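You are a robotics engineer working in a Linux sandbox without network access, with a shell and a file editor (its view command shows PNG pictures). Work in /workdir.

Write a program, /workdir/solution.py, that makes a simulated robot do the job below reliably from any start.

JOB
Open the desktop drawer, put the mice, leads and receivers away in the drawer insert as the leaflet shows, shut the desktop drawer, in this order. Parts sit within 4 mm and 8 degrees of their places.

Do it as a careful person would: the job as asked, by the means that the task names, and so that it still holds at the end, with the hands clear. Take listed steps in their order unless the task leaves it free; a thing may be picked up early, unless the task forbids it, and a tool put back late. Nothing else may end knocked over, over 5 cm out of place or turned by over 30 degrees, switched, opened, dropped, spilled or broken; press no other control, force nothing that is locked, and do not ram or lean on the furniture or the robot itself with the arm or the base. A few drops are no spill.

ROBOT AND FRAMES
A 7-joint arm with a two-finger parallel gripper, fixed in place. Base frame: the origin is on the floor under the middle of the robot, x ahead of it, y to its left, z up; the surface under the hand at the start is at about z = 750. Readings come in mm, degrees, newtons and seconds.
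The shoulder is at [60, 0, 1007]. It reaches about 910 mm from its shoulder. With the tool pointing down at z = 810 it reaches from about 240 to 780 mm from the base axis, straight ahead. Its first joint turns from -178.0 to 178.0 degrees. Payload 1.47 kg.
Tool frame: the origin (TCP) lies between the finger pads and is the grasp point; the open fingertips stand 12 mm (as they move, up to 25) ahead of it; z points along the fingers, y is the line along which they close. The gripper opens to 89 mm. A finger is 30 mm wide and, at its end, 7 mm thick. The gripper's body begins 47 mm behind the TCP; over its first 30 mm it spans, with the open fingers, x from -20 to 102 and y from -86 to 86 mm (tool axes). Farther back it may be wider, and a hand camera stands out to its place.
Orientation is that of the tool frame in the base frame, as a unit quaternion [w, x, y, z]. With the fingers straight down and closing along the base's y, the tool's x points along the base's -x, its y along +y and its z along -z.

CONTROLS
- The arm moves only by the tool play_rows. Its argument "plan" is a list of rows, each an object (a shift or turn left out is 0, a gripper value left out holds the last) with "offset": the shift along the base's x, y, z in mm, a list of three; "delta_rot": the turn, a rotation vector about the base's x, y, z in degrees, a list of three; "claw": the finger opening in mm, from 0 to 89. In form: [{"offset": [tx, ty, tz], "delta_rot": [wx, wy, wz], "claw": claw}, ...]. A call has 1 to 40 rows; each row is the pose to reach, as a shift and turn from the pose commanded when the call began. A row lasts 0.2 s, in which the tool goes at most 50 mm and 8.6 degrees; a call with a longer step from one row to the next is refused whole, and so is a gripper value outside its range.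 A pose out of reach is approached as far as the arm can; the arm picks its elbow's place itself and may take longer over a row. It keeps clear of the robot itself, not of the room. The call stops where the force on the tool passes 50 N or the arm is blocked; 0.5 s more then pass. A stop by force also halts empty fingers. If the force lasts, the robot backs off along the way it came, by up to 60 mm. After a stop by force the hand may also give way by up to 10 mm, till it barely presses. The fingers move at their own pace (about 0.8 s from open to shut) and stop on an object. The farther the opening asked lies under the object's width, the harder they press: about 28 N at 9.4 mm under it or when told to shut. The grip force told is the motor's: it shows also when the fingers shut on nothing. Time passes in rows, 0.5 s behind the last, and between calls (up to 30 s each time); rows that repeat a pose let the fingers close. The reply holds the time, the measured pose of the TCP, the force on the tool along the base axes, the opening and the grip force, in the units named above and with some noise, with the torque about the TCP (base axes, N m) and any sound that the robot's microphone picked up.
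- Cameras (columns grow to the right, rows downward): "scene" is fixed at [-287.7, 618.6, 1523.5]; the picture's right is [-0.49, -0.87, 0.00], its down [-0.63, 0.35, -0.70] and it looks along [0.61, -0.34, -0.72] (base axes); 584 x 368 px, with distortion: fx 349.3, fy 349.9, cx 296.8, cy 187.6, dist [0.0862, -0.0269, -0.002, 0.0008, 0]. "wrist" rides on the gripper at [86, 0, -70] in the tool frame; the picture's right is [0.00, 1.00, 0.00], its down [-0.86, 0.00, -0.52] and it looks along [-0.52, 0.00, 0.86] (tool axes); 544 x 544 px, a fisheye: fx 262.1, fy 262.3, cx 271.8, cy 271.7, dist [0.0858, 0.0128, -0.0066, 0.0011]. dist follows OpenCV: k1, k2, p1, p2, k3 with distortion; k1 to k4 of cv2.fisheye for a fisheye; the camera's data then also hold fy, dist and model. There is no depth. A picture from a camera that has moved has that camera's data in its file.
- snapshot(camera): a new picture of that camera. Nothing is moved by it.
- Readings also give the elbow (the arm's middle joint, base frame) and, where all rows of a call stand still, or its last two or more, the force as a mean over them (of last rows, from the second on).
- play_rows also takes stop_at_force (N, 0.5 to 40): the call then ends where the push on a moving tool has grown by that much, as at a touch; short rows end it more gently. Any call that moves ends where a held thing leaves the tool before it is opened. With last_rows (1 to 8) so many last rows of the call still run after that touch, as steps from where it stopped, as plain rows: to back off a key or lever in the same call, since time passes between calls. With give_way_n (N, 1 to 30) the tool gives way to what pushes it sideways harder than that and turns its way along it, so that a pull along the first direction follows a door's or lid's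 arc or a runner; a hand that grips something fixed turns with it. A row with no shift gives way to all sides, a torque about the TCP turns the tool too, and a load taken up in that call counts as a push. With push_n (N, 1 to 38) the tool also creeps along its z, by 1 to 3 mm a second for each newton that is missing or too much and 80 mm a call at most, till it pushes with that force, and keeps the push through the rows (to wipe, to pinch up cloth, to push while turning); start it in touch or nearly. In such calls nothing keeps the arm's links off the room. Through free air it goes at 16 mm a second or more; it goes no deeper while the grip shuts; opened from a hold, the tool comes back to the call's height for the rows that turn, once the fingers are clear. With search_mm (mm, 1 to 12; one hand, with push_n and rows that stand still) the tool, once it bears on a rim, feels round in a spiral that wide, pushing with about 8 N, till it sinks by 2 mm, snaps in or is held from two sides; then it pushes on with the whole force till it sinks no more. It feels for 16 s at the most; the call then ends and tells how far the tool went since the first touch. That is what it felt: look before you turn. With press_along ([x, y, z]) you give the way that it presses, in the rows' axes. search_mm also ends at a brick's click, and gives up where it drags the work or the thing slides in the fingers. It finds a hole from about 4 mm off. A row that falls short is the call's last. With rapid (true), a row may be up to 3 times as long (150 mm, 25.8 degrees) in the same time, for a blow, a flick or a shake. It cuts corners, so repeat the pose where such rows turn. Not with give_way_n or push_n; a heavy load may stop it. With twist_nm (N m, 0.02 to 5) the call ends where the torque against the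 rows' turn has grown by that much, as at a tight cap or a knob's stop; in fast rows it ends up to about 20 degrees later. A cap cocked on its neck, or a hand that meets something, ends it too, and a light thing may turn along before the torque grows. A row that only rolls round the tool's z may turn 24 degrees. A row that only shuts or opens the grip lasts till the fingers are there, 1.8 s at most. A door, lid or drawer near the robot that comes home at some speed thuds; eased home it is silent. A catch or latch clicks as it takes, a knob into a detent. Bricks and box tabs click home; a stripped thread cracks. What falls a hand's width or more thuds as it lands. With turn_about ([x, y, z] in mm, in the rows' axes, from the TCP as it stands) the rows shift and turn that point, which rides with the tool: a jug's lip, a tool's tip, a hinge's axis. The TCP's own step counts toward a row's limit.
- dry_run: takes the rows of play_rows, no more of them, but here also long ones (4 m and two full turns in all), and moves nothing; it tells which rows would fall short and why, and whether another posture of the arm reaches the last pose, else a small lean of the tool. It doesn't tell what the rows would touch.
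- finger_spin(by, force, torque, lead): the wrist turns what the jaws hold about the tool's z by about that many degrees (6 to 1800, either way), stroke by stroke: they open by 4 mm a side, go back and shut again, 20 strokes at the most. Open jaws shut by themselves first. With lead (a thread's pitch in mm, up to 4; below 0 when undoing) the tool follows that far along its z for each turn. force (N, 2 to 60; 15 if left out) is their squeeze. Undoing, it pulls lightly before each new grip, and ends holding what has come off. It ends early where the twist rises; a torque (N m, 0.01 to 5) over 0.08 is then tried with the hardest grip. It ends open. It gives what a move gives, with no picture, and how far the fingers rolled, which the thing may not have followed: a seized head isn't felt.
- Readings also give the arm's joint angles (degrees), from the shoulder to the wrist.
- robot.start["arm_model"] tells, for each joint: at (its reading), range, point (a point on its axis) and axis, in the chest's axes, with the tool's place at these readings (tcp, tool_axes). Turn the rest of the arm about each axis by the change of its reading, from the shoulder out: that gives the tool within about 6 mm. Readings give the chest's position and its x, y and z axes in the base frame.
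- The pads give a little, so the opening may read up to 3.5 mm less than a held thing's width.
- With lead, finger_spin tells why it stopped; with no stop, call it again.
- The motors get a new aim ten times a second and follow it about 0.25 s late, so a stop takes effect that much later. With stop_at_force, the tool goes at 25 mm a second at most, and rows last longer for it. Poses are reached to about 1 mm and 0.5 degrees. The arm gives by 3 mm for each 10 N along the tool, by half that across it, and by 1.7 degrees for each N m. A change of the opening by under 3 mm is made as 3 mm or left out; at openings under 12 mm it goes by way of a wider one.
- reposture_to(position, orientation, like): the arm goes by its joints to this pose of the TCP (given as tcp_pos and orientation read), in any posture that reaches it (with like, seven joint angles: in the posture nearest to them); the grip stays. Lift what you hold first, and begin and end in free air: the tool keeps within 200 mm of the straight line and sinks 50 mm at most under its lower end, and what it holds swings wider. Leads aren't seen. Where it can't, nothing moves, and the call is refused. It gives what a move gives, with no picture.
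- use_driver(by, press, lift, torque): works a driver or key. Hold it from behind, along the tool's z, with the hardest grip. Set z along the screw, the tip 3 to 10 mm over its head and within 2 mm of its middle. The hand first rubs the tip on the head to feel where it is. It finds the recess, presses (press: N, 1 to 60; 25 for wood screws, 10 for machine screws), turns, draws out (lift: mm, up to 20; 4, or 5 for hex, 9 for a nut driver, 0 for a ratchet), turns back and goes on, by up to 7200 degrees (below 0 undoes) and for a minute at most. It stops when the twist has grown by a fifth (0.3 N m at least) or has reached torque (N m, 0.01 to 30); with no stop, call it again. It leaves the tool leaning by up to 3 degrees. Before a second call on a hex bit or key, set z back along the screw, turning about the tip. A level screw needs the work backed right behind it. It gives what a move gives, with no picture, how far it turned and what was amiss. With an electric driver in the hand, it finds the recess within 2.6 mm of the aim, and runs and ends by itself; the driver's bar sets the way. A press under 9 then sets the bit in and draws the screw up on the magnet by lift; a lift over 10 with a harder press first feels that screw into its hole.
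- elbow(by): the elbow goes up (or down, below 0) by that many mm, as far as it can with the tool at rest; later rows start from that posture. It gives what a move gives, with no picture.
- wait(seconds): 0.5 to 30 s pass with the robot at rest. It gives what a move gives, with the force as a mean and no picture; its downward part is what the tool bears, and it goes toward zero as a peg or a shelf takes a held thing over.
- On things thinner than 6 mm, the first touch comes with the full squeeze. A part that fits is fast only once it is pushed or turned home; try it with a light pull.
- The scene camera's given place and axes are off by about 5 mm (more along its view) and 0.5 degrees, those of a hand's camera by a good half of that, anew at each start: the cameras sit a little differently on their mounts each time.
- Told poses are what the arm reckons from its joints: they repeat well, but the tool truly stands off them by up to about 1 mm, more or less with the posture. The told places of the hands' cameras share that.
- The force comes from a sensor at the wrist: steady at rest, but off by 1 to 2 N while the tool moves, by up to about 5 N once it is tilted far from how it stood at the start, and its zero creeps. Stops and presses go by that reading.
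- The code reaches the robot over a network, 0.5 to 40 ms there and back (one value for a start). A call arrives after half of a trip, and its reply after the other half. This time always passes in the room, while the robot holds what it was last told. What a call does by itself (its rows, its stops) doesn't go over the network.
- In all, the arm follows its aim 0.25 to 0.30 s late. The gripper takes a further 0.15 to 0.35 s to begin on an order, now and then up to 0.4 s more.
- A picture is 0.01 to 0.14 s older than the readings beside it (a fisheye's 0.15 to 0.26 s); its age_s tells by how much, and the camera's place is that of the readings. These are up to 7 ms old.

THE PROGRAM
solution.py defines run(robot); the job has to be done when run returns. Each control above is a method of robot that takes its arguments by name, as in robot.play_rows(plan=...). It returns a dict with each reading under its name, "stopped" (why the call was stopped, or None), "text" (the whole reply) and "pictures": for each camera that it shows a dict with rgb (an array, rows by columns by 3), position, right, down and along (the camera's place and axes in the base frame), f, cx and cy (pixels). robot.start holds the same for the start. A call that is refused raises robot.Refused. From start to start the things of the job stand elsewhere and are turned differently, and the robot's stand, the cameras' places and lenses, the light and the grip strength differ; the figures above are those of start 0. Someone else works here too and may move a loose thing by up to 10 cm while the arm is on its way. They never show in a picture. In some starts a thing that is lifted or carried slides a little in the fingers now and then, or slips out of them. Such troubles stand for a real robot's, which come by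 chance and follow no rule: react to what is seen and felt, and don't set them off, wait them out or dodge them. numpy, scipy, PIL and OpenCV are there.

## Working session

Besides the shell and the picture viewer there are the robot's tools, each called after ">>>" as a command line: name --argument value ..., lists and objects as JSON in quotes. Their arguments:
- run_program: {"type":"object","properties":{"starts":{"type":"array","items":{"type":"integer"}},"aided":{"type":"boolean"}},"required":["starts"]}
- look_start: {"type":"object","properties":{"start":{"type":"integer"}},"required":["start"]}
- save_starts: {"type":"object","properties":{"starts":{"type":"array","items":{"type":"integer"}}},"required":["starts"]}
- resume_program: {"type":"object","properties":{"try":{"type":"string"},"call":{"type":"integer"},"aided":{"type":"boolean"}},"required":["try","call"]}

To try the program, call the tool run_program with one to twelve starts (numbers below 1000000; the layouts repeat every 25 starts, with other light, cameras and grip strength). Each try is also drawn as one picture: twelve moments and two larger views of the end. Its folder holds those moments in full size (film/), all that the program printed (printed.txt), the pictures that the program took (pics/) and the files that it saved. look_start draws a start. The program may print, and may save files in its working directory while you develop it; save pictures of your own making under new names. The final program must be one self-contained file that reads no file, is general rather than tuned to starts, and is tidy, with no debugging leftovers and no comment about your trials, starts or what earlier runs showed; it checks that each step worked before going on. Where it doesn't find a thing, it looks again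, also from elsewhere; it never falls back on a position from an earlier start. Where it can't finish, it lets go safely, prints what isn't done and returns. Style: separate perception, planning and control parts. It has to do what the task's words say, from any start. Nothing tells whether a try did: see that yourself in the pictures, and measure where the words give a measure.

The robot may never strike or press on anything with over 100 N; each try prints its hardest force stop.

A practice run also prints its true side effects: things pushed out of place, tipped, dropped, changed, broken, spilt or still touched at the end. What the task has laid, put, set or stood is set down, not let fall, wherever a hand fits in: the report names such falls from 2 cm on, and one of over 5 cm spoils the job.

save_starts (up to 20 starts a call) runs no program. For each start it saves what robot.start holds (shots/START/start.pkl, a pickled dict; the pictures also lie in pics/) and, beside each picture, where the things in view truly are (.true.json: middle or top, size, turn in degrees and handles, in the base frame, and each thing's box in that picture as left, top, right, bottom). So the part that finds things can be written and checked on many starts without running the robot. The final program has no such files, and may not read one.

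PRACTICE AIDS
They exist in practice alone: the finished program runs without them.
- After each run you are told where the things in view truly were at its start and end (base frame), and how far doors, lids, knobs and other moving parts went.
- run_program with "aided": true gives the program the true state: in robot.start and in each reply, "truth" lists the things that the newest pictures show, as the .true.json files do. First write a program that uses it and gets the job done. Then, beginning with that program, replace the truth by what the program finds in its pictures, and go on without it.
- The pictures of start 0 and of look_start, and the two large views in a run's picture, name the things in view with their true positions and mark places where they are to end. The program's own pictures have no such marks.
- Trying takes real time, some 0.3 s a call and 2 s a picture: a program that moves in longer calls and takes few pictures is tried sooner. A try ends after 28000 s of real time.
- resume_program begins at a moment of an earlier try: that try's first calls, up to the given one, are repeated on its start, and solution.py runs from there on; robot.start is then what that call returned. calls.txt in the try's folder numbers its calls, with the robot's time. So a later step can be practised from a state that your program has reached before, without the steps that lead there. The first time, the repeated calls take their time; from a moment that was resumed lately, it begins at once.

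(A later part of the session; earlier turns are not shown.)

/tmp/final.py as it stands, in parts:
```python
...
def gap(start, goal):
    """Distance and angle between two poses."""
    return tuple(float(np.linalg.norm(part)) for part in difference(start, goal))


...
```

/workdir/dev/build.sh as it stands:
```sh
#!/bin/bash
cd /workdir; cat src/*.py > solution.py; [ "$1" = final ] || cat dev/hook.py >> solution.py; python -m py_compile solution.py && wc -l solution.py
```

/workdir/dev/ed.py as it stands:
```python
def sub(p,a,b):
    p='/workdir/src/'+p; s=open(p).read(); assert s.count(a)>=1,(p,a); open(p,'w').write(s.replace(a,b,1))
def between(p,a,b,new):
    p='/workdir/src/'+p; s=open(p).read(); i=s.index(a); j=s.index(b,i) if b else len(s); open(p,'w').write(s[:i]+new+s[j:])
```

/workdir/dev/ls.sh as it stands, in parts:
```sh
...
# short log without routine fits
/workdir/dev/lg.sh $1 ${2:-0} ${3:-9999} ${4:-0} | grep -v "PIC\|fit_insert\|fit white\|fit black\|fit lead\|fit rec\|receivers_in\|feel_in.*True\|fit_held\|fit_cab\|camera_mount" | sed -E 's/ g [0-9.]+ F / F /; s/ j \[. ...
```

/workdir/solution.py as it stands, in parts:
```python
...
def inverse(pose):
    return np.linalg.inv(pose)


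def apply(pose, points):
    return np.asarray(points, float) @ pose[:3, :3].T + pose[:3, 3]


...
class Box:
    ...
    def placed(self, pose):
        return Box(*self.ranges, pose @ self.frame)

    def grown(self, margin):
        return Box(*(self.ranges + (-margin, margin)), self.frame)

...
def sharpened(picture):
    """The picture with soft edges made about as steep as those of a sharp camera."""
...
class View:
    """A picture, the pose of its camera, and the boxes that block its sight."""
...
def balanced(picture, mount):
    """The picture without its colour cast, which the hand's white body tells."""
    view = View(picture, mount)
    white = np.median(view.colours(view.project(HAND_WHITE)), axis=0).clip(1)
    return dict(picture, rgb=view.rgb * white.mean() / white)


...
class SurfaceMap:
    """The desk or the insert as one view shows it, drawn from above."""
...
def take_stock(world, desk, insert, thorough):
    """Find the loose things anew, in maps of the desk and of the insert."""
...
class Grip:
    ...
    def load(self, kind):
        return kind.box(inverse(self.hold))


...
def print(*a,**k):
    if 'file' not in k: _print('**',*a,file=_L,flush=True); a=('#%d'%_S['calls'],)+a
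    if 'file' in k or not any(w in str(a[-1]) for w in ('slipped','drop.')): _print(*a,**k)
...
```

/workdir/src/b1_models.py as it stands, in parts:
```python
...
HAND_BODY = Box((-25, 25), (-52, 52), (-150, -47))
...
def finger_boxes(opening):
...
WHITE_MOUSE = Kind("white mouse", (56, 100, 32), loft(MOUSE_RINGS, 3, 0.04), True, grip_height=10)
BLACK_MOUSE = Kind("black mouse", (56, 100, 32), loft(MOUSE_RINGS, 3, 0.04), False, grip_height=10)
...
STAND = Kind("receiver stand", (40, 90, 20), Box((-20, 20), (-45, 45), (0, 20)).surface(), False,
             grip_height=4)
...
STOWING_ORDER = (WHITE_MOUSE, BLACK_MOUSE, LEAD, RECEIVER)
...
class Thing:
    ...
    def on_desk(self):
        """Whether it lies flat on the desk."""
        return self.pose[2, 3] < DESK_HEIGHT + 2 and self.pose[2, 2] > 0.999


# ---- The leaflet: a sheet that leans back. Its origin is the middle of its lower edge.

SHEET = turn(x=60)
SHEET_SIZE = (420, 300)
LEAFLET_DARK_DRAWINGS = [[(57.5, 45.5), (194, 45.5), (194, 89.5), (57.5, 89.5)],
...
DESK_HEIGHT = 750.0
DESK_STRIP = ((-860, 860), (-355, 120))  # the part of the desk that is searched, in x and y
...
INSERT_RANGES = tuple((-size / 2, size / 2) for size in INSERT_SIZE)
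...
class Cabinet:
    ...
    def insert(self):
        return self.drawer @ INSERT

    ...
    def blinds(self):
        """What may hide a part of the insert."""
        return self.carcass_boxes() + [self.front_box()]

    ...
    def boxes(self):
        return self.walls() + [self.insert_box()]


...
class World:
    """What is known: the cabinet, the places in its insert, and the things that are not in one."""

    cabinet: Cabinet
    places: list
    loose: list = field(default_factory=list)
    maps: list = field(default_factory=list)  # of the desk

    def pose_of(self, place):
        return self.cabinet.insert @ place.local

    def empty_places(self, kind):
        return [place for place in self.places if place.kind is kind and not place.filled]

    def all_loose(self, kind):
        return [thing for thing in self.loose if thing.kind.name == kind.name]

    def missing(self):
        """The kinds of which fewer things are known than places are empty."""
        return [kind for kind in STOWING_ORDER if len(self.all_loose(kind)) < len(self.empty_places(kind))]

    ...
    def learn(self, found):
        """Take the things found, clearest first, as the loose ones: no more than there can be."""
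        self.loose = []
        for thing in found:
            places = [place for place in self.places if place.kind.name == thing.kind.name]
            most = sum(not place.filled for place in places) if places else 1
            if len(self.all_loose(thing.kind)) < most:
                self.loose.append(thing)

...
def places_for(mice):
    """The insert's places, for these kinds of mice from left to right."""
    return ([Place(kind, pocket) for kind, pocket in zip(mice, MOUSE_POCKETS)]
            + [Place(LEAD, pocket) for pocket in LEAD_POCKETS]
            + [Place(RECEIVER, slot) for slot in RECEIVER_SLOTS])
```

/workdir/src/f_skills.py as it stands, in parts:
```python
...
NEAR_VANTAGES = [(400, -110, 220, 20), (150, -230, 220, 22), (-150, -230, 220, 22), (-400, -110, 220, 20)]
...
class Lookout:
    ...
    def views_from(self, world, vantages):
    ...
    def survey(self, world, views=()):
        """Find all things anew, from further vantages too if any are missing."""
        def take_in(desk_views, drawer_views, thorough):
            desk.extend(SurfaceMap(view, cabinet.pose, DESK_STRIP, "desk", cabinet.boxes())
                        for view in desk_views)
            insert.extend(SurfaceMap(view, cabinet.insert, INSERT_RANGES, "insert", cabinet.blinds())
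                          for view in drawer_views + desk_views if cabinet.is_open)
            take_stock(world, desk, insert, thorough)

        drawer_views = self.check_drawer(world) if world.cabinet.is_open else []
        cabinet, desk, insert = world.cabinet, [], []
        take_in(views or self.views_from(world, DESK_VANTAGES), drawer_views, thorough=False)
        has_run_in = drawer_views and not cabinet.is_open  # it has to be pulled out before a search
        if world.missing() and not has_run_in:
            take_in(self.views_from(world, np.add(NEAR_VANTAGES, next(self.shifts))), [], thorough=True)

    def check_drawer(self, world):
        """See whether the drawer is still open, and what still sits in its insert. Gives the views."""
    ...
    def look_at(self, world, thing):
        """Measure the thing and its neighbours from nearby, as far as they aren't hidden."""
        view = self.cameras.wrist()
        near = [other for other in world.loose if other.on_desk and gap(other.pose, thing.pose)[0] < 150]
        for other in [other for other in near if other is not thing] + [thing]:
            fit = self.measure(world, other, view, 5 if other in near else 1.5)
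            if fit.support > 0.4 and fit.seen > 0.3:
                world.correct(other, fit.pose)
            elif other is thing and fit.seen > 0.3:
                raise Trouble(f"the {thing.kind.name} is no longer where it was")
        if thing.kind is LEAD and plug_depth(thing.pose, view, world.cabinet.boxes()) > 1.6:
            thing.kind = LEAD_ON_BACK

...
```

>>> run_program --starts '[412,418,421,413]' --aided true

```text
start 412: the program ran to its end; ended at 1680 s after 723 calls; force stops 0; side effects: none; picture: runs/052_start412/film.png
truly, at the start (base frame, mm): desktop drawer middle [603.0, 419.0, 780.0], slid to 0.0 (shut 0.0, open 165.0); white travel mouse middle [87.0, 565.0, 766.0], turned 157.0 degrees; white travel mouse middle [307.0, 326.0, 766.0], turned 96.0 degrees; black travel mouse middle [587.0, -27.0, 766.0], turned 110.0 degrees; black travel mouse middle [687.0, 86.0, 766.0], turned 56.0 degrees; tied lead middle [462.0, 232.0, 758.0], turned 46.0 degrees; white receiver middle [197.0, 417.0, 775.0], turned -28.0 degrees; tied lead middle [559.0, 237.0, 758.0], turned -14.0 degrees; white receiver middle [236.0, 397.0, 775.0], turned -28.0 degrees
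truly, at the end (base frame, mm): desktop drawer middle [603.0, 419.0, 780.0], slid to -0.0 (shut 0.0, open 165.0); leaflet middle [646.0, 462.0, 971.0], turned -45.0 degrees; receiver stand middle [217.0, 407.0, 760.0], turned -28.0 degrees
truly, parts that move: desktop drawer slides from 0 (shut) to 165 (open) mm: 0 at the start, 0 to 165 on the way, -0 at the end
#52 Looking again, as the white mouse is no longer where it was.
#220 Looking again, as the black mouse is no longer where it was.
#244 Looking again, as the black mouse is no longer where it was.
#265 Looking again, as the black mouse is no longer where it was.
#288 Looking again, as the black mouse is no longer where it was.
#313 Looking again, as the black mouse is no longer where it was.
#336 Looking again, as the black mouse is no longer where it was.
mode a
mode b
mode d
#723 Everything is put away and the drawer is shut.
calls 723 pics 152 cpu 524 wall 2446

start 418: the program ran to its end; ended at 894 s after 418 calls; force stops 0; side effects: none; picture: runs/052_start418/film.png
truly, at the start (base frame, mm): desktop drawer middle [490.0, -462.0, 780.0], slid to 0.0 (shut 0.0, open 165.0); white travel mouse middle [649.0, 34.0, 766.0], turned -138.0 degrees; white travel mouse middle [391.0, -255.0, 766.0], turned 50.0 degrees; black travel mouse middle [116.0, -372.0, 766.0], turned -175.0 degrees; black travel mouse middle [99.0, -648.0, 766.0], turned 81.0 degrees; tied lead middle [230.0, -448.0, 758.0], turned -142.0 degrees; white receiver middle [416.0, -94.0, 775.0], turned -123.0 degrees; tied lead middle [311.0, -384.0, 758.0], turned 139.0 degrees; white receiver middle [391.0, -131.0, 775.0], turned -123.0 degrees; leaflet middle [547.0, -496.0, 971.0], turned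 -135.0 degrees
truly, at the end (base frame, mm): desktop drawer middle [490.0, -462.0, 780.0], slid to 0.0 (shut 0.0, open 165.0); leaflet middle [547.0, -496.0, 971.0], turned -135.0 degrees; receiver stand middle [403.0, -113.0, 760.0], turned -123.0 degrees
truly, parts that move: desktop drawer slides from 0 (shut) to 165 (open) mm: 0 at the start, 0 to 165 on the way, 0 at the end
#52 Looking again, as the lead is no longer where it was.
mode a
mode c
mode b
#418 Everything is put away and the drawer is shut.
calls 418 pics 76 cpu 159 wall 1294

start 421: the program ran to its end; ended at 1287 s after 565 calls; force stops 0; side effects: none; picture: runs/052_start421/film.png
truly, at the start (base frame, mm): desktop drawer middle [426.0, 596.0, 780.0], slid to 0.0 (shut 0.0, open 165.0); white travel mouse middle [163.0, 645.0, 766.0], turned 6.0 degrees; white travel mouse middle [230.0, 424.0, 766.0], turned -87.0 degrees; black travel mouse middle [498.0, 305.0, 766.0], turned 173.0 degrees; black travel mouse middle [567.0, 14.0, 766.0], turned -98.0 degrees; tied lead middle [687.0, 235.0, 758.0], turned -7.0 degrees; white receiver middle [-4.0, 571.0, 775.0], turned -64.0 degrees; tied lead middle [307.0, 235.0, 758.0], turned 177.0 degrees; white receiver middle [16.0, 532.0, 775.0], turned -64.0 degrees; leaflet middle [469.0, 639.0, 971.0], turned -45.0 degrees
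truly, at the end (base frame, mm): desktop drawer middle [426.0, 596.0, 780.0], slid to -0.0 (shut 0.0, open 165.0); leaflet middle [469.0, 639.0, 971.0], turned -45.0 degrees; receiver stand middle [6.0, 551.0, 760.0], turned -64.0 degrees
truly, parts that move: desktop drawer slides from 0 (shut) to 165 (open) mm: 0 at the start, 0 to 165 on the way, -0 at the end
mode a
mode b
mode d
#565 Everything is put away and the drawer is shut.
calls 565 pics 110 cpu 307 wall 1833

start 413: the program ran to its end; ended at 1090 s after 502 calls; force stops 0; side effects: none; picture: runs/052_start413/film.png
truly, at the start (base frame, mm): desktop drawer middle [723.0, -80.0, 780.0], slid to 0.0 (shut 0.0, open 165.0); white travel mouse middle [692.0, 265.0, 766.0], turned -118.0 degrees; white travel mouse middle [529.0, 4.0, 766.0], turned -65.0 degrees; black travel mouse middle [506.0, -331.0, 766.0], turned 119.0 degrees; black travel mouse middle [503.0, -477.0, 766.0], turned 88.0 degrees; tied lead middle [391.0, -222.0, 758.0], turned -52.0 degrees; white receiver middle [418.0, 89.0, 775.0], turned -109.0 degrees; tied lead middle [457.0, -147.0, 758.0], turned -76.0 degrees; white receiver middle [404.0, 48.0, 775.0], turned -109.0 degrees; receiver stand middle [411.0, 69.0, 760.0], turned -109.0 degrees; leaflet middle [784.0, -80.0, 971.0], turned -90.0 degrees
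truly, at the end (base frame, mm): desktop drawer middle [723.0, -80.0, 780.0], slid to -0.0 (shut 0.0, open 165.0); leaflet middle [784.0, -80.0, 971.0], turned -90.0 degrees; receiver stand middle [411.0, 69.0, 760.0], turned -110.0 degrees
truly, parts that move: desktop drawer slides from 0 (shut) to 165 (open) mm: 0 at the start, 0 to 165 on the way, -0 at the end
#20 Looking again, as the white mouse is no longer where it was.
mode a
mode b
mode d
#502 Everything is put away and the drawer is shut.
calls 502 pics 92 cpu 202 wall 1529
```

```bash
cd /workdir && dev/build.sh final >/dev/null; (cd dev && python ver.py 052 2>&1 | tail -6); awk '/^#19[0-9] /{p=1} /^#365 /{p=0} p' runs/052_start412/log.txt | grep "TRANSFER\|SURVEY\|\*\*\|fit black\|PIC.*look_at\|TRUE" | grep -v "err \[ *-\?[01]\.[0-9]* *-\?[01]\.[0-9]* *-\?0\.[0-9]* *-\?0\.[0-9]* *-\?0\.[0-9]* *-\?[01]\.[0-9]*\].*XX" | cut -c1-170 | head -50
```

```text
052_start412 ins w 1.7 z0.0 0° | w 1.0 z0.0 0° | b 0.3 z0.0 0° | b 0.9 z0.0 0° | l 2.1 z0.0 0° | l 1.5 z0.0 0° | r 0.1 z-0.5 0° | r 0.1 z-0.5 -180°
052_start413 ins w 1.0 z0.0 0° | w 0.2 z0.0 0° | b 0.2 z0.0 0° | b 0.2 z0.0 0° | l 1.2 z0.0 0° | l 2.1 z0.0 0° | r 0.2 z-0.5 0° | r 0.2 z-0.5 1°
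052_start418 ins w 1.8 z0.0 0° | w 1.7 z0.0 0° | b 1.0 z0.0 0° | b 1.5 z0.0 0° | l 2.1 z0.0 0° | l 2.5 z0.0 0° | r 1.1 z-0.5 0° | r 1.4 z-0.5 1°
052_start421 ins w 0.9 z0.0 0° | w 1.7 z0.0 0° | b 1.1 z0.0 0° | b 0.6 z0.0 0° | l 2.2 z0.0 1° | l 0.6 z0.0 0° | r 1.5 z-0.5 0° | r 0.1 z-0.5 0°
    fit black mouse 0.73 seen 1.00 change [ 0.3  0.1 -0.2] err [ 0.2  0.1  0.   0.   0.  -0.3]
** Looking again, as the thing slipped out of the fingers.
    TRUE black travel mouse [ 138. -305.   18.] yaw 171 tilt 167
    SURVEY 11000000 l(40,-230,8) l(119,-229,8) b(303,-265,16) S(-265,-220,10) b(150,-311,16) r^0(-244,-214,26) r^0(-286,-226,26) 
== TRANSFER black mouse [ 150.2 -311.   -39.5] -> [126.  -73.7  -0. ] place az90 lean0 cost 4.5
#218 PIC 46 wrist<look_at<reach_for<carry_out<carry_out<stow_next cpu 133
    fit black mouse 0.24 seen 1.00 change [-0.5 -6.9 -3.3] err [-11.1   8.6  -2.    0.    0.  146.2]
** Looking again, as the black mouse is no longer where it was.
    SURVEY 11000000 l(40,-230,8) l(120,-229,8) b(303,-265,16) S(-265,-220,10) b(151,-311,16) r^0(-244,-214,26) r^0(-286,-227,26) 
== TRANSFER black mouse [ 150.6 -311.2  -40.1] -> [126. -74.  -0.] place az90 lean0 cost 4.6
#242 PIC 52 wrist<look_at<reach_for<carry_out<carry_out<stow_next cpu 149
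    fit black mouse 0.25 seen 1.00 change [-0.7 -6.8 -2.4] err [-10.9   8.8  -2.    0.    0.  146.5]
** Looking again, as the black mouse is no longer where it was.
    SURVEY 11000000 l(40,-230,8) l(120,-229,8) b(303,-265,16) S(-265,-220,10) b(150,-311,16) r^0(-244,-214,26) r^0(-286,-227,26) 
== TRANSFER black mouse [ 149.9 -311.2  -39.2] -> [126.  -73.7  -0. ] place az90 lean0 cost 4.4
#263 PIC 58 wrist<look_at<reach_for<carry_out<carry_out<stow_next cpu 170
    fit black mouse 0.25 seen 1.00 change [-0.8 -6.7 -1.7] err [-10.3   8.8  -2.    0.    0.  148.2]
** Looking again, as the black mouse is no longer where it was.
    SURVEY 11000000 l(40,-230,8) l(120,-229,8) b(303,-266,16) S(-265,-220,10) b(150,-312,16) r^0(-244,-214,26) r^0(-286,-227,26) 
== TRANSFER black mouse [ 150.2 -311.5  -39.3] -> [126.  -73.9  -0. ] place az90 lean0 cost 4.4
#286 PIC 64 wrist<look_at<reach_for<carry_out<carry_out<stow_next cpu 189
    fit black mouse 0.24 seen 1.00 change [-1.7 -5.1 -1.4] err [-10.8   7.1  -2.    0.    0.  148.4]
** Looking again, as the black mouse is no longer where it was.
    SURVEY 11000000 l(40,-230,8) l(120,-229,8) b(303,-265,16) S(-265,-220,10) b(151,-312,16) r^0(-244,-214,26) r^0(-286,-227,26) 
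== TRANSFER black mouse [ 150.5 -311.5  -40.8] -> [126.  -73.9   0. ] place az90 lean0 cost 4.8
#311 PIC 70 wrist<look_at<reach_for<carry_out<carry_out<stow_next cpu 205
    fit black mouse 0.27 seen 1.00 change [-0.9 -6.6 -1.6] err [-11.    8.7  -2.    0.    0.  146.5]
** Looking again, as the black mouse is no longer where it was.
    SURVEY 11000000 l(40,-230,8) l(120,-229,8) b(303,-266,16) S(-265,-220,10) b(151,-311,16) r^0(-244,-213,26) r^0(-286,-226,26) 
== TRANSFER black mouse [ 150.5 -311.3  -40.2] -> [126.  -73.8   0. ] place az90 lean0 cost 4.7
#334 PIC 76 wrist<look_at<reach_for<carry_out<carry_out<stow_next cpu 223
    fit black mouse 0.24 seen 1.00 change [-1.2 -6.  -5.8] err [-11.    7.8  -2.    0.    0.  143. ]
** Looking again, as the black mouse is no longer where it was.
```

```bash
cd /workdir/dev && python - <<'E'
from ed import *
sub('b1_models.py','''    maps: list = field(default_factory=list)  # of the desk
''','''    maps: list = field(default_factory=list)     # of the desk
    refuted: list = field(default_factory=list)  # by a close look, since the last survey
''')
sub('b1_models.py','''        """Take the things found, clearest first, as the loose ones: no more than there can be."""
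''','''        """Take the things found, clearest first, as the loose ones: no more than there can be."""
''')
sub('b1_models.py','''            if len(self.all_loose(thing.kind)) < most:
''','''            if len(self.all_loose(thing.kind)) < most and not any(map(thing.is_like, self.refuted)):
''')
sub('b1_models.py','''        return self.pose[2, 3] < DESK_HEIGHT + 2 and self.pose[2, 2] > 0.999
''','''        return self.pose[2, 3] < DESK_HEIGHT + 2 and self.pose[2, 2] > 0.999

    def is_like(self, other):
        """Whether the other is of its kind and lies as it does, either way round."""
        distance, angle = gap(self.pose, other.pose)
        return other.kind is self.kind and distance < 7 and not 10 < angle < 170
''')
sub('f_skills.py','''            elif other is thing and fit.seen > 0.3:
''','''            elif other is thing and fit.seen > 0.3:
                world.refuted.append(thing)
''')
sub('f_skills.py','''            take_in(self.views_from(world, np.add(NEAR_VANTAGES, next(self.shifts))), [], thorough=True)
''','''            take_in(self.views_from(world, np.add(NEAR_VANTAGES, next(self.shifts))), [], thorough=True)
        world.refuted.clear()
''')
E
./build.sh final; cd ..; awk '/^#336 /{p=1} /^#480 /{p=0} p' runs/052_start412/log.txt | grep "TRANSFER\|SURVEY\|\*\*\|PIC.*survey" | cut -c1-130 | sed -E 's/ wrist<views_from.*//' | paste -sd' ' | sed 's/==/\n==/g; s/SURVEY/\nSURVEY/g' | head -12; for r in 052_start412 052_start418 052_start421 052_start413; do echo $r; awk '/MODE/{p=1} p' runs/$r/log.txt | grep "MODE\|TRANSFER\|\*\*\|feel_in\|DROP\|TRUE\|DRAG\|UNPACK" | sed -E 's/Looking again, as the//; s/== TRANSFER/>/; s/ cost.*//; s/ +/ /g; s/\.[0-9]?([] ])/\1/g; s/receiver/r/g; s/thing slipped out of the fingers/slip/' | paste -sd'|' ; done
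```

```text
2449 solution.py
** Looking again, as the black mouse is no longer where it was. #340 PIC 77 #344 PIC 78 #347 PIC 79 #350 PIC 80 #353 PIC 81 #357 PIC 82 #360 PIC 83 #363 PIC 84 #366 PIC 85     
SURVEY 11000000 l(40,-230,8) l(120,-229,8) b(303,-265,16) S(-265,-220,10) r^0(-244,-214,26) r^0(-286,-227,26) b1^13(136,-305,1 
== TRANSFER black mouse1 [ 136.8 -301.2   -8. ] -> [ 400. -200.   45.] desk az90 lean-14 cost 2.9 #385 PIC 86 #388 PIC 87 #391 PIC 88 #395 PIC 89 #398 PIC 90 #401 PIC 91 #403 PIC 92 #405 PIC 93 #408 PIC 94     
SURVEY 11000000 l(120,-229,8) l(40,-230,8) S(-265,-220,10) b(304,-265,16) r^0(-244,-214,26) r^0(-286,-227,26) b1(399,-200,16)  
== TRANSFER black mouse [ 304.  -265.4  153.5] -> [126.  -73.6  -0. ] place az-90 lean0 cost 5.3 
== TRANSFER black mouse1 [ 399.8 -201.6   44.7] -> [ 362.5 -163.8   27.4] desk az-89 lean60 cost 19.1 #446 PIC 100 #449 PIC 101 #453 PIC 102 #457 PIC 103 #460 PIC 104     
SURVEY 11010000 l(120,-229,8) l(40,-230,8) b(384,-188,16) S(-265,-220,10) r^0(-244,-214,26) r^0(-286,-226,26)  
== TRANSFER black mouse [ 383.9 -187.6 -136.9] -> [ 42.  -73.8   0. ] place az90 lean10 cost 7.1 
== TRANSFER lead [ 120.3 -229.6   -0.1] -> [198.  -53.4   0. ] place az90 lean10 cost 4.5
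052_start412
MODE a|#534 t1246 play<travel<move<lower<feel_in<put_into 5 [339 435 831] e[-0 -0 0] w 16 g 28 F [-0.1, -0.1, 0] j [ 51 19 7 117 -4 44 15] |#535 t1249 play<feel<lower<feel_in<put_into<carry_out 19 [340 436 818 ] e[ 0 0 14] w 16 g 27 F [-0.3, 0.2, 0] j [ 51 20 7 117 -4 42 15] stopped in row 12: the force on the tool changed by as much as was asked; the commanded pose now lies on the row's line, as far along as the tool got |#536 t1251 open_to<feel_in<put_into<carry_out<carry_out<stow_next 3 [340 436 818 ] e[0 0 0 ] w 22 g 0 F [-0.3, 0.3, 0] j [ 51 20 7 117 -4 42 15] |#537 t1252 play<travel<move<feel_in<put_into<carry_out 5 [339 435 839] e[-0 -0 -0] w 22 g 0 F [-0.7, 0.3, -0] j [ 50 18 7 117 -4 45 15] |#538 t1254 open_to<feel_in<put_into<carry_out<carry_out<stow_next 3 [339 435 839] e[-0 -0 -0] w 4 g 0 F [-0.5, 0.3, -0] j [ 50 18 7 117 -4 45 15] |#539 t1256 play<travel<move<lower<feel_in<put_into 5 [340 435 834] e[ 4 2 13] w 0 g 22 F [-0.4, -3.3, 21] j [ 50 18 7 117 -4 43 15] |** slip.|> r [-198 -111 179] -> [-180 -185 0] desk az-90 lean-18|> r [-285 -226 -163] -> [-198 -117 180 ] place az-90 lean0|MODE b|#604 t1410 play<travel<move<lower<feel_in<put_into 5 [335 432 831] e[-0 0 0] w 16 g 27 F [-0.5, 0.1, 0] j [ 35 20 23 118 -11 44 20] |#605 t1413 play<feel<lower<feel_in<put_into<carry_out 19 [336 433 816] e[ 0 0 13] w 16 g 27 F [-0.5, 0.2, 0] j [ 36 21 22 118 -12 42 21] stopped in row 12: the force on the tool changed by as much as was asked; the commanded pose now lies on the row's line, as far along as the tool got |#606 t1415 open_to<feel_in<put_into<carry_out<carry_out<stow_next 3 [336 432 816] e[-0 -0 -0] w 22 g 0 F [-0.3, -0.1, 0] j [ 36 21 22 118 -12 42 21] |#607 t1416 play<travel<move<feel_in<put_into<carry_out 5 [336 432 839] e[-0 -0 0] w 22 g 0 F [-0.2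, 0.0, 0] j [ 36 19 23 117 -11 45 20] |#608 t1418 open_to<feel_in<put_into<carry_out<carry_out<stow_next 3 [336 432 839] e[-0 -0 0] w 4 g 0 F [-0.4, -0.1, 0] j [ 36 19 23 117 -11 45 20] |#609 t1420 play<travel<move<lower<feel_in<put_into 5 [337 433 823] e[0 0 3 ] w 0 g 22 F [0.1, -0.6, 5] j [ 36 20 23 118 -12 43 20] |** slip.|> r [-179 -183 -178] -> [ 198 -116 180 ] place az-90 lean10|MODE d|DROP at [ 311 -159 92]|** Looking again, as drop.|> r [ 313 -180 -164] -> [ 198 -116 180 ] place az-90 lean10|** slip.|> r [ 278 -116 179] -> [ 198 -116 180 ] place az-90 lean-10|#702 t1629 play<travel<move<lower<feel_in<put_into 5 [620 156 833] e[ 0 -0 -0] w 16 g 27 F [-0.2, 0.4, 0] j [ 24 37 -9 87 1 65 -29] |#703 t1634 play<feel<lower<feel_in<put_into<carry_out 19 [620 156 809] e[0 0 3] w 16 g 28 F [-0.4, 0.0, 0] j [ 26 39 -11 88 2 62 -30] stopped in row 19: the force on the tool changed by as much as was asked; the commanded pose now lies on the row's line, as far along as the tool got | feel_in r True probes 1 at [0 0 0]|** Everything is put away and the drawer is shut.
052_start418
MODE a|#266 t558 play<travel<move<lower<feel_in<put_into 5 [ 507 -198 832] e[-0 -0 0] w 15 g 27 F [-0.3, 0.1, -0] j [-52 16 29 123 -11 43 29] |#267 t561 play<feel<lower<feel_in<put_into<carry_out 19 [ 507 -198 818] e[ 0 0 13] w 15 g 27 F [-0.1, 0.3, -0] j [-52 18 28 123 -13 41 30] stopped in row 12: the force on the tool changed by as much as was asked; the commanded pose now lies on the row's line, as far along as the tool got |#268 t562 open_to<feel_in<put_into<carry_out<carry_out<stow_next 3 [ 507 -198 818] e[0 0 0] w 22 g 0 F [-0.3, 0.2, -0] j [-52 18 28 123 -13 41 30] |#269 t564 play<travel<move<feel_in<put_into<carry_out 5 [ 507 -198 839] e[ 0 0 -0] w 22 g 0 F [-0.2, 0.2, -0] j [-52 15 29 123 -10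 44 28] |#270 t566 open_to<feel_in<put_into<carry_out<carry_out<stow_next 3 [ 507 -198 840 ] e[ 0 0 -0] w 4 g 0 F [-0.2, 0.3, -0] j [-52 15 29 123 -10 44 28] |#271 t567 play<travel<move<lower<feel_in<put_into 5 [ 506 -200 834] e[ 2 -4 13 ] w 0 g 22 F [-5.8, -1.5, 22] j [-51 16 28 123 -11 43 30] |** slip.|> r [-198 -113 178] -> [-200 -185 -0] desk az-90 lean-10|> r [-206 -251 -168] -> [-198 -119 180] place az-90 lean0|MODE c|#343 t733 play<travel<move<lower<feel_in<put_into 5 [ 504 -195 831] e[ 0 -0 -0] w 15 g 28 F [-0.1, 0.4, -0] j [-51 16 28 124 -11 43 29] |#344 t736 play<feel<lower<feel_in<put_into<carry_out 19 [ 503 -195 815] e[ 0 0 11] w 15 g 27 F [0.3, 0.5, -0] j [-50 17 27 124 -12 40 30] stopped in row 13: the force on the tool changed by as much as was asked; the commanded pose now lies on the row's line, as far along as the tool got |#345 t738 play<travel<move<lower<feel_in<put_into 10 [ 504 -196 821] e[-0 -0 0] w 15 g 28 F [-0.1, 0.5, -0] j [-50 17 27 124 -12 42 29] |#346 t740 play<feel<lower<feel_in<put_into<carry_out 12 [ 504 -195 815] e[ 0 0 11] w 15 g 28 F [-0.3, 0.3, -0] j [-50 18 27 124 -12 41 30] stopped in row 6: the force on the tool changed by as much as was asked; the commanded pose now lies on the row's line, as far along as the tool got |#347 t743 play<travel<move<lower<feel_in<put_into 10 [ 503 -195 821 ] e[-0 -0 0] w 15 g 27 F [0.1, 0.0, -0] j [-50 17 27 124 -12 41 29] |#348 t744 play<feel<lower<feel_in<put_into<carry_out 12 [ 503 -195 815] e[ 0 -0 11] w 15 g 27 F [-0.1, 0.3, -0] j [-50 17 27 124 -12 40 30] stopped in row 6: the force on the tool changed by as much as was asked; the commanded pose now lies on the row's line, as far along as the tool got | feel_in r False probes 3 at [-0 -0 8]|#353 t753 play<travel<move<lower<feel_in<put_into 5 [ 503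 -195 840] e[-0 -0 0] w 15 g 27 F [0.0, 0.2, -0] j [-50 14 27 124 -9 44 28] |#354 t757 play<feel<lower<feel_in<put_into<carry_out 19 [ 503 -196 815] e[ 0 -0 3] w 15 g 27 F [0.0, 0.4, -0] j [-49 17 26 124 -12 40 29] stopped in row 19: the force on the tool changed by as much as was asked; the commanded pose now lies on the row's line, as far along as the tool got | feel_in r True probes 1 at [0 0 0]|> r [-199 -185 -179] -> [ 198 -118 -0 ] place az90 lean-10|MODE b|#376 t800 play<travel<move<lower<feel_in<put_into 5 [ 227 -480 834] e[ 0 -0 0] w 16 g 28 F [0.1, 0.7, -0] j [-85 24 18 108 -13 59 -16] |#377 t805 play<feel<lower<feel_in<put_into<carry_out 19 [ 228 -480 808] e[ 0 -0 2] w 16 g 27 F [0.3, 0.6, 0] j [-85 26 17 109 -14 55 -15] stopped in row 19: the force on the tool changed by as much as was asked; the commanded pose now lies on the row's line, as far along as the tool got |#378 t807 open_to<feel_in<put_into<carry_out<carry_out<stow_next 3 [ 228 -480 808] e[0 0 0] w 23 g 0 F [0.1, 0.7, -0] j [-85 26 17 109 -14 55 -15] |#379 t808 play<travel<move<feel_in<put_into<carry_out 5 [ 228 -479 831] e[0 0 0] w 23 g 0 F [-0.2, 0.4, -0] j [-85 24 17 108 -13 58 -16] |#380 t810 open_to<feel_in<put_into<carry_out<carry_out<stow_next 3 [ 228 -479 831] e[0 0 0] w 4 g 0 F [-0.2, 0.4, -0] j [-85 24 17 108 -13 58 -16] |#381 t811 play<travel<move<lower<feel_in<put_into 5 [ 228 -480 823] e[0 0 0] w 4 g 0 F [-0.2, 0.8, 1] j [-84 25 17 108 -13 58 -15] |** slip.|** Everything is put away and the drawer is shut.
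052_start421
MODE a|#284 t624 play<travel<move<lower<feel_in<put_into 5 [162 613 831] e[ 0 0 -0] w 16 g 27 F [-1.0, -0.5, 0] j [88 37 -9 88 7 55 32] |#285 t627 play<feel<lower<feel_in<put_into<carry_out 19 [162 613 817] e[ 0 0 14 ] w 16 g 28 F [-1.0, -0.1, 1] j [88 38 -9 88 7 53 32] stopped in row 13: the force on the tool changed by as much as was asked; the commanded pose now lies on the row's line, as far along as the tool got |#286 t629 open_to<feel_in<put_into<carry_out<carry_out<stow_next 3 [162 613 817] e[0 0 0] w 22 g 0 F [-0.8, -0.2, 0] j [87 38 -9 88 7 53 31] |#287 t630 play<travel<move<feel_in<put_into<carry_out 5 [162 613 840 ] e[-0 -0 0] w 22 g 0 F [-1.1, -0.1, 0] j [87 37 -9 88 6 56 32] |#288 t632 open_to<feel_in<put_into<carry_out<carry_out<stow_next 3 [162 613 840 ] e[-0 -0 0] w 4 g 0 F [-1.1, -0.2, 0] j [87 37 -9 88 6 56 32] |#289 t634 play<travel<move<lower<feel_in<put_into 5 [162 612 834] e[ 2 2 13] w 0 g 21 F [0.6, -4.4, 18] j [88 37 -9 88 6 54 32] |** slip.| TRUE white r [-198 -130 31] yaw 0 tilt 90|> r5 [-199 -130 -179] -> [-180 -230 90] desk az-90 lean0| TRUE white r [-181 -229 4] yaw -90 tilt 90|> r [-287 -262 161] -> [-198 -119 180 ] place az-90 lean0|MODE b|#353 t784 play<travel<move<lower<feel_in<put_into 5 [160 611 831] e[0 0 0] w 16 g 28 F [-0.7, -0.4, 0] j [ 69 38 15 88 -11 56 42] |#354 t789 play<feel<lower<feel_in<put_into<carry_out 19 [159 611 805] e[-0 0 2] w 16 g 27 F [-0.7, -0.3, 1] j [ 70 40 14 88 -11 53 43] stopped in row 19: the force on the tool changed by as much as was asked; the commanded pose now lies on the row's line, as far along as the tool got |#355 t790 open_to<feel_in<put_into<carry_out<carry_out<stow_next 3 [159 611 805] e[0 0 0] w 22 g 0 F [-0.7, -0.1, 0] j [ 70 40 14 88 -11 53 43] |#356 t792 play<travel<move<feel_in<put_into<carry_out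 5 [159 611 828 ] e[ 0 -0 0] w 22 g 0 F [-0.9, -0.1, 0] j [ 69 38 15 88 -11 56 42] |#357 t794 open_to<feel_in<put_into<carry_out<carry_out<stow_next 3 [159 611 828 ] e[ 0 -0 0] w 4 g 0 F [-1.0, -0.3, 0] j [ 69 38 15 88 -11 56 42] |#358 t796 play<travel<move<lower<feel_in<put_into 5 [160 611 823] e[0 0 2] w 0 g 22 F [-0.5, -1.5, 5] j [ 69 38 14 88 -11 54 42] |** slip.|> r5 [-179 -229 90] -> [-183 -229 69] desk az-89 lean52|> r [-178 -229 90] -> [ 198 -118 180 ] place az-90 lean0|MODE d|DROP at [ -27 -232 105]|** Looking again, as drop.| TRUE white r [ -65 -231 4] yaw -72 tilt 90|> r5 [ -66 -231 -72] -> [-140 -230 90] desk az90 lean0|** slip.| TRUE white r [ -99 -226 4] yaw -75 tilt 90|> r5 [ -98 -226 105] -> [-160 -245 90] desk az90 lean-10| TRUE white r [-161 -244 4] yaw -90 tilt 90|> r5 [-160 -244 89] -> [-164 -244 69] desk az-89 lean52|> r [-160 -244 90] -> [ 198 -118 180 ] place az-90 lean0|#543 t1235 play<travel<move<lower<feel_in<put_into 5 [439 330 831] e[-0 -0 -0] w 16 g 27 F [-0.8, -0.5, 0] j [ 45 17 -4 120 2 44 -5] |#544 t1239 play<feel<lower<feel_in<put_into<carry_out 19 [439 330 806] e[ 0 -0 2] w 16 g 27 F [-0.7, -0.4, 1] j [ 45 20 -4 120 2 40 -6] stopped in row 19: the force on the tool changed by as much as was asked; the commanded pose now lies on the row's line, as far along as the tool got | feel_in r True probes 1 at [ 0 0 -0]|** Everything is put away and the drawer is shut.
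052_start413
MODE a|#240 t486 play<travel<move<lower<feel_in<put_into 5 [549 118 831] e[ 0 -0 0] w 16 g 28 F [0.0, 0.1, 0] j [ 7 17 7 119 -3 44 16] |#241 t489 play<feel<lower<feel_in<put_into<carry_out 19 [549 118 817] e[ 0 -0 14] w 16 g 27 F [0.1, 0.0, 1] j [ 7 19 6 120 -3 42 16] stopped in row 12: the force on the tool changed by as much as was asked; the commanded pose now lies on the row's line, as far along as the tool got |#242 t491 open_to<feel_in<put_into<carry_out<carry_out<stow_next 3 [549 118 817] e[-0 -0 0 ] w 22 g 0 F [0.4, 0.0, 0] j [ 7 18 7 120 -3 41 16] |#243 t492 play<travel<move<feel_in<put_into<carry_out 5 [549 118 839 ] e[ 0 0 -0] w 22 g 0 F [0.3, 0.0, 0] j [ 7 16 7 119 -2 45 15] |#244 t494 open_to<feel_in<put_into<carry_out<carry_out<stow_next 3 [549 118 838] e[ 0 0 -0] w 4 g 0 F [0.3, 0.2, 0] j [ 7 16 7 119 -2 45 15] |#245 t496 play<travel<move<lower<feel_in<put_into 5 [549 119 834] e[ 4 0 14] w 0 g 21 F [-1.9, -1.4, 21] j [ 7 16 7 120 -3 43 16] |** slip.|> r [-198 -113 180 ] -> [-200 -185 0] desk az-90 lean-10|> r [-127 -259 160] -> [-198 -119 180 ] place az-90 lean0|MODE b|#312 t655 play<travel<move<lower<feel_in<put_into 5 [545 118 831] e[ 0 0 -0] w 16 g 28 F [0.2, 0.0, 0] j [ -6 17 20 120 -8 44 19] |#313 t659 play<feel<lower<feel_in<put_into<carry_out 19 [545 118 807] e[ 0 -0 3] w 16 g 28 F [0.0, 0.3, 1] j [ -5 20 19 121 -10 40 20] stopped in row 19: the force on the tool changed by as much as was asked; the commanded pose now lies on the row's line, as far along as the tool got |#314 t661 open_to<feel_in<put_into<carry_out<carry_out<stow_next 3 [545 118 807] e[0 0 0] w 22 g 0 F [0.3, 0.2, 0] j [ -5 20 19 121 -10 40 20] |#315 t662 play<travel<move<feel_in<put_into<carry_out 5 [546 119 829] e[0 0 0] w 22 g 0 F [0.5, 0.2, 0] j [ -5 17 20 121 -8 43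 19] |#316 t664 open_to<feel_in<put_into<carry_out<carry_out<stow_next 3 [546 119 829] e[0 0 0] w 4 g 0 F [0.5, 0.3, 0] j [ -5 17 20 121 -8 43 19] |#317 t666 play<travel<move<lower<feel_in<put_into 5 [546 118 823] e[0 0 2] w 0 g 22 F [0.3, 0.1, 5] j [ -5 18 19 121 -9 42 20] |** slip.|> r [-199 -184 -179] -> [ 198 -118 0 ] place az90 lean-10|MODE d|DROP at [ -22 -205 122]|** Looking again, as drop.| TRUE white r [ -12 -310 8] yaw 174 tilt 90|> r6 [ -12 -309 172 ] -> [ -60 -260 -90] desk az-90 lean0| TRUE white r [ -60 -260 8] yaw 0 tilt 90|> r6 [ -59 -259 -88] -> [ 60 -260 -90] desk az90 lean0| TRUE white r [ 60 -260 8] yaw 0 tilt 90|> r6 [ 59 -259 -89] -> [ 67 -259 -68] desk az-89 lean52|> r [ 59 -258 -179] -> [ 198 -118 180 ] place az-90 lean0|#480 t1038 play<travel<move<lower<feel_in<put_into 5 [ 545 -277 831] e[-0 0 0] w 16 g 28 F [0.4, 0.2, 0] j [-24 26 -6 106 4 47 -33] |#481 t1042 play<feel<lower<feel_in<put_into<carry_out 19 [ 545 -277 807] e[0 0 3] w 16 g 27 F [0.6, 0.1, 0] j [-24 28 -6 107 4 44 -33] stopped in row 19: the force on the tool changed by as much as was asked; the commanded pose now lies on the row's line, as far along as the tool got | feel_in r True probes 1 at [ 0 -0 0]|** Everything is put away and the drawer is shut.
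```

```bash
cd /workdir/dev && python - <<'E'
from ed import *
sub('f_skills.py','''        world.refuted.clear()
''','''        if world.missing():  # then a close look may have been wrong
            world.refuted.clear()
''')
sub('b1_models.py','# by a close look, since the last survey','# things as a close look has shown them not to be')
E
./build.sh final; cat > t41.py <<'E'
import sys,pickle,numpy as np,time
sys.path.insert(0,'/workdir')
from solution import *
np.set_printoptions(suppress=True,precision=0,linewidth=200)
run='/workdir/runs/052_start412'
def ld(n): return pickle.load(open(f'{run}/p{n:03d}.pkl','rb'))
def view(n):
    r=ld(n);hand=[b.grown(1).placed(r['tool']) for b in (*finger_boxes(r['opening']),HAND_BODY)]
    return View(balanced(sharpened(r['picture']),r['mount']),r['tool']@r['mount'],hand)
K={k.name:k for k in (*STOWING_ORDER,STAND)}
for a,look in ((47,46),(53,52),(65,64)):
    s=ld(look)['state'];c=Cabinet(*s['cab']);W=World(c,places_for([WHITE_MOUSE]*2+[BLACK_MOUSE]*2))
    for p,f in zip(W.places,s['filled']): p.filled=p.stowed=f
    W.refuted=[Thing(K[k],p) for k,p in s['loose'] if k=='black mouse' and apply(inverse(c.pose),p[:3,3])[0]<200]
    dv=[view(n) for n in range(a,a+5)];nv=[view(n) for n in range(82,86)]
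    for vs,th in ((dv[2:],False),(dv[2:]+nv,True)):
        desk=[SurfaceMap(v,c.pose,DESK_STRIP,'desk',c.boxes()) for v in vs]
        ins=[SurfaceMap(v,c.insert,INSERT_RANGES,'insert',c.blinds()) for v in dv[:2]+vs]
        take_stock(W,desk,ins,th)
        print(a,th,[(t.kind.rotation,apply(inverse(c.pose),t.middle)) for t in W.all_loose(BLACK_MOUSE)],[k.name for k in W.missing()])
        if not W.missing(): break
E
python t41.py
```

```text
2450 solution.py
47 False [((0, 0, 0), array([ 303., -265.,   16.]))] ['black mouse']
47 True [((0, 0, 0), array([ 303., -265.,   16.])), ((0, 180, 0), array([ 136., -305.,   17.]))] []
53 False [((0, 0, 0), array([ 303., -265.,   16.]))] ['black mouse']
53 True [((0, 0, 0), array([ 303., -265.,   16.])), ((0, 180, 0), array([ 136., -305.,   17.]))] []
65 False [((0, 0, 0), array([ 303., -266.,   16.]))] ['black mouse']
65 True [((0, 0, 0), array([ 303., -266.,   16.])), ((0, 180, 0), array([ 136., -306.,   17.]))] []
```

```bash
cd /workdir && dev/build.sh && (timeout 560 python -u dev/smoke.py 031_start124 24 2>&1 | tail -2)
```

```text
2555 solution.py
#112 Looking again, as the white mouse doesn't sit in its place.
SMOKE OK
```

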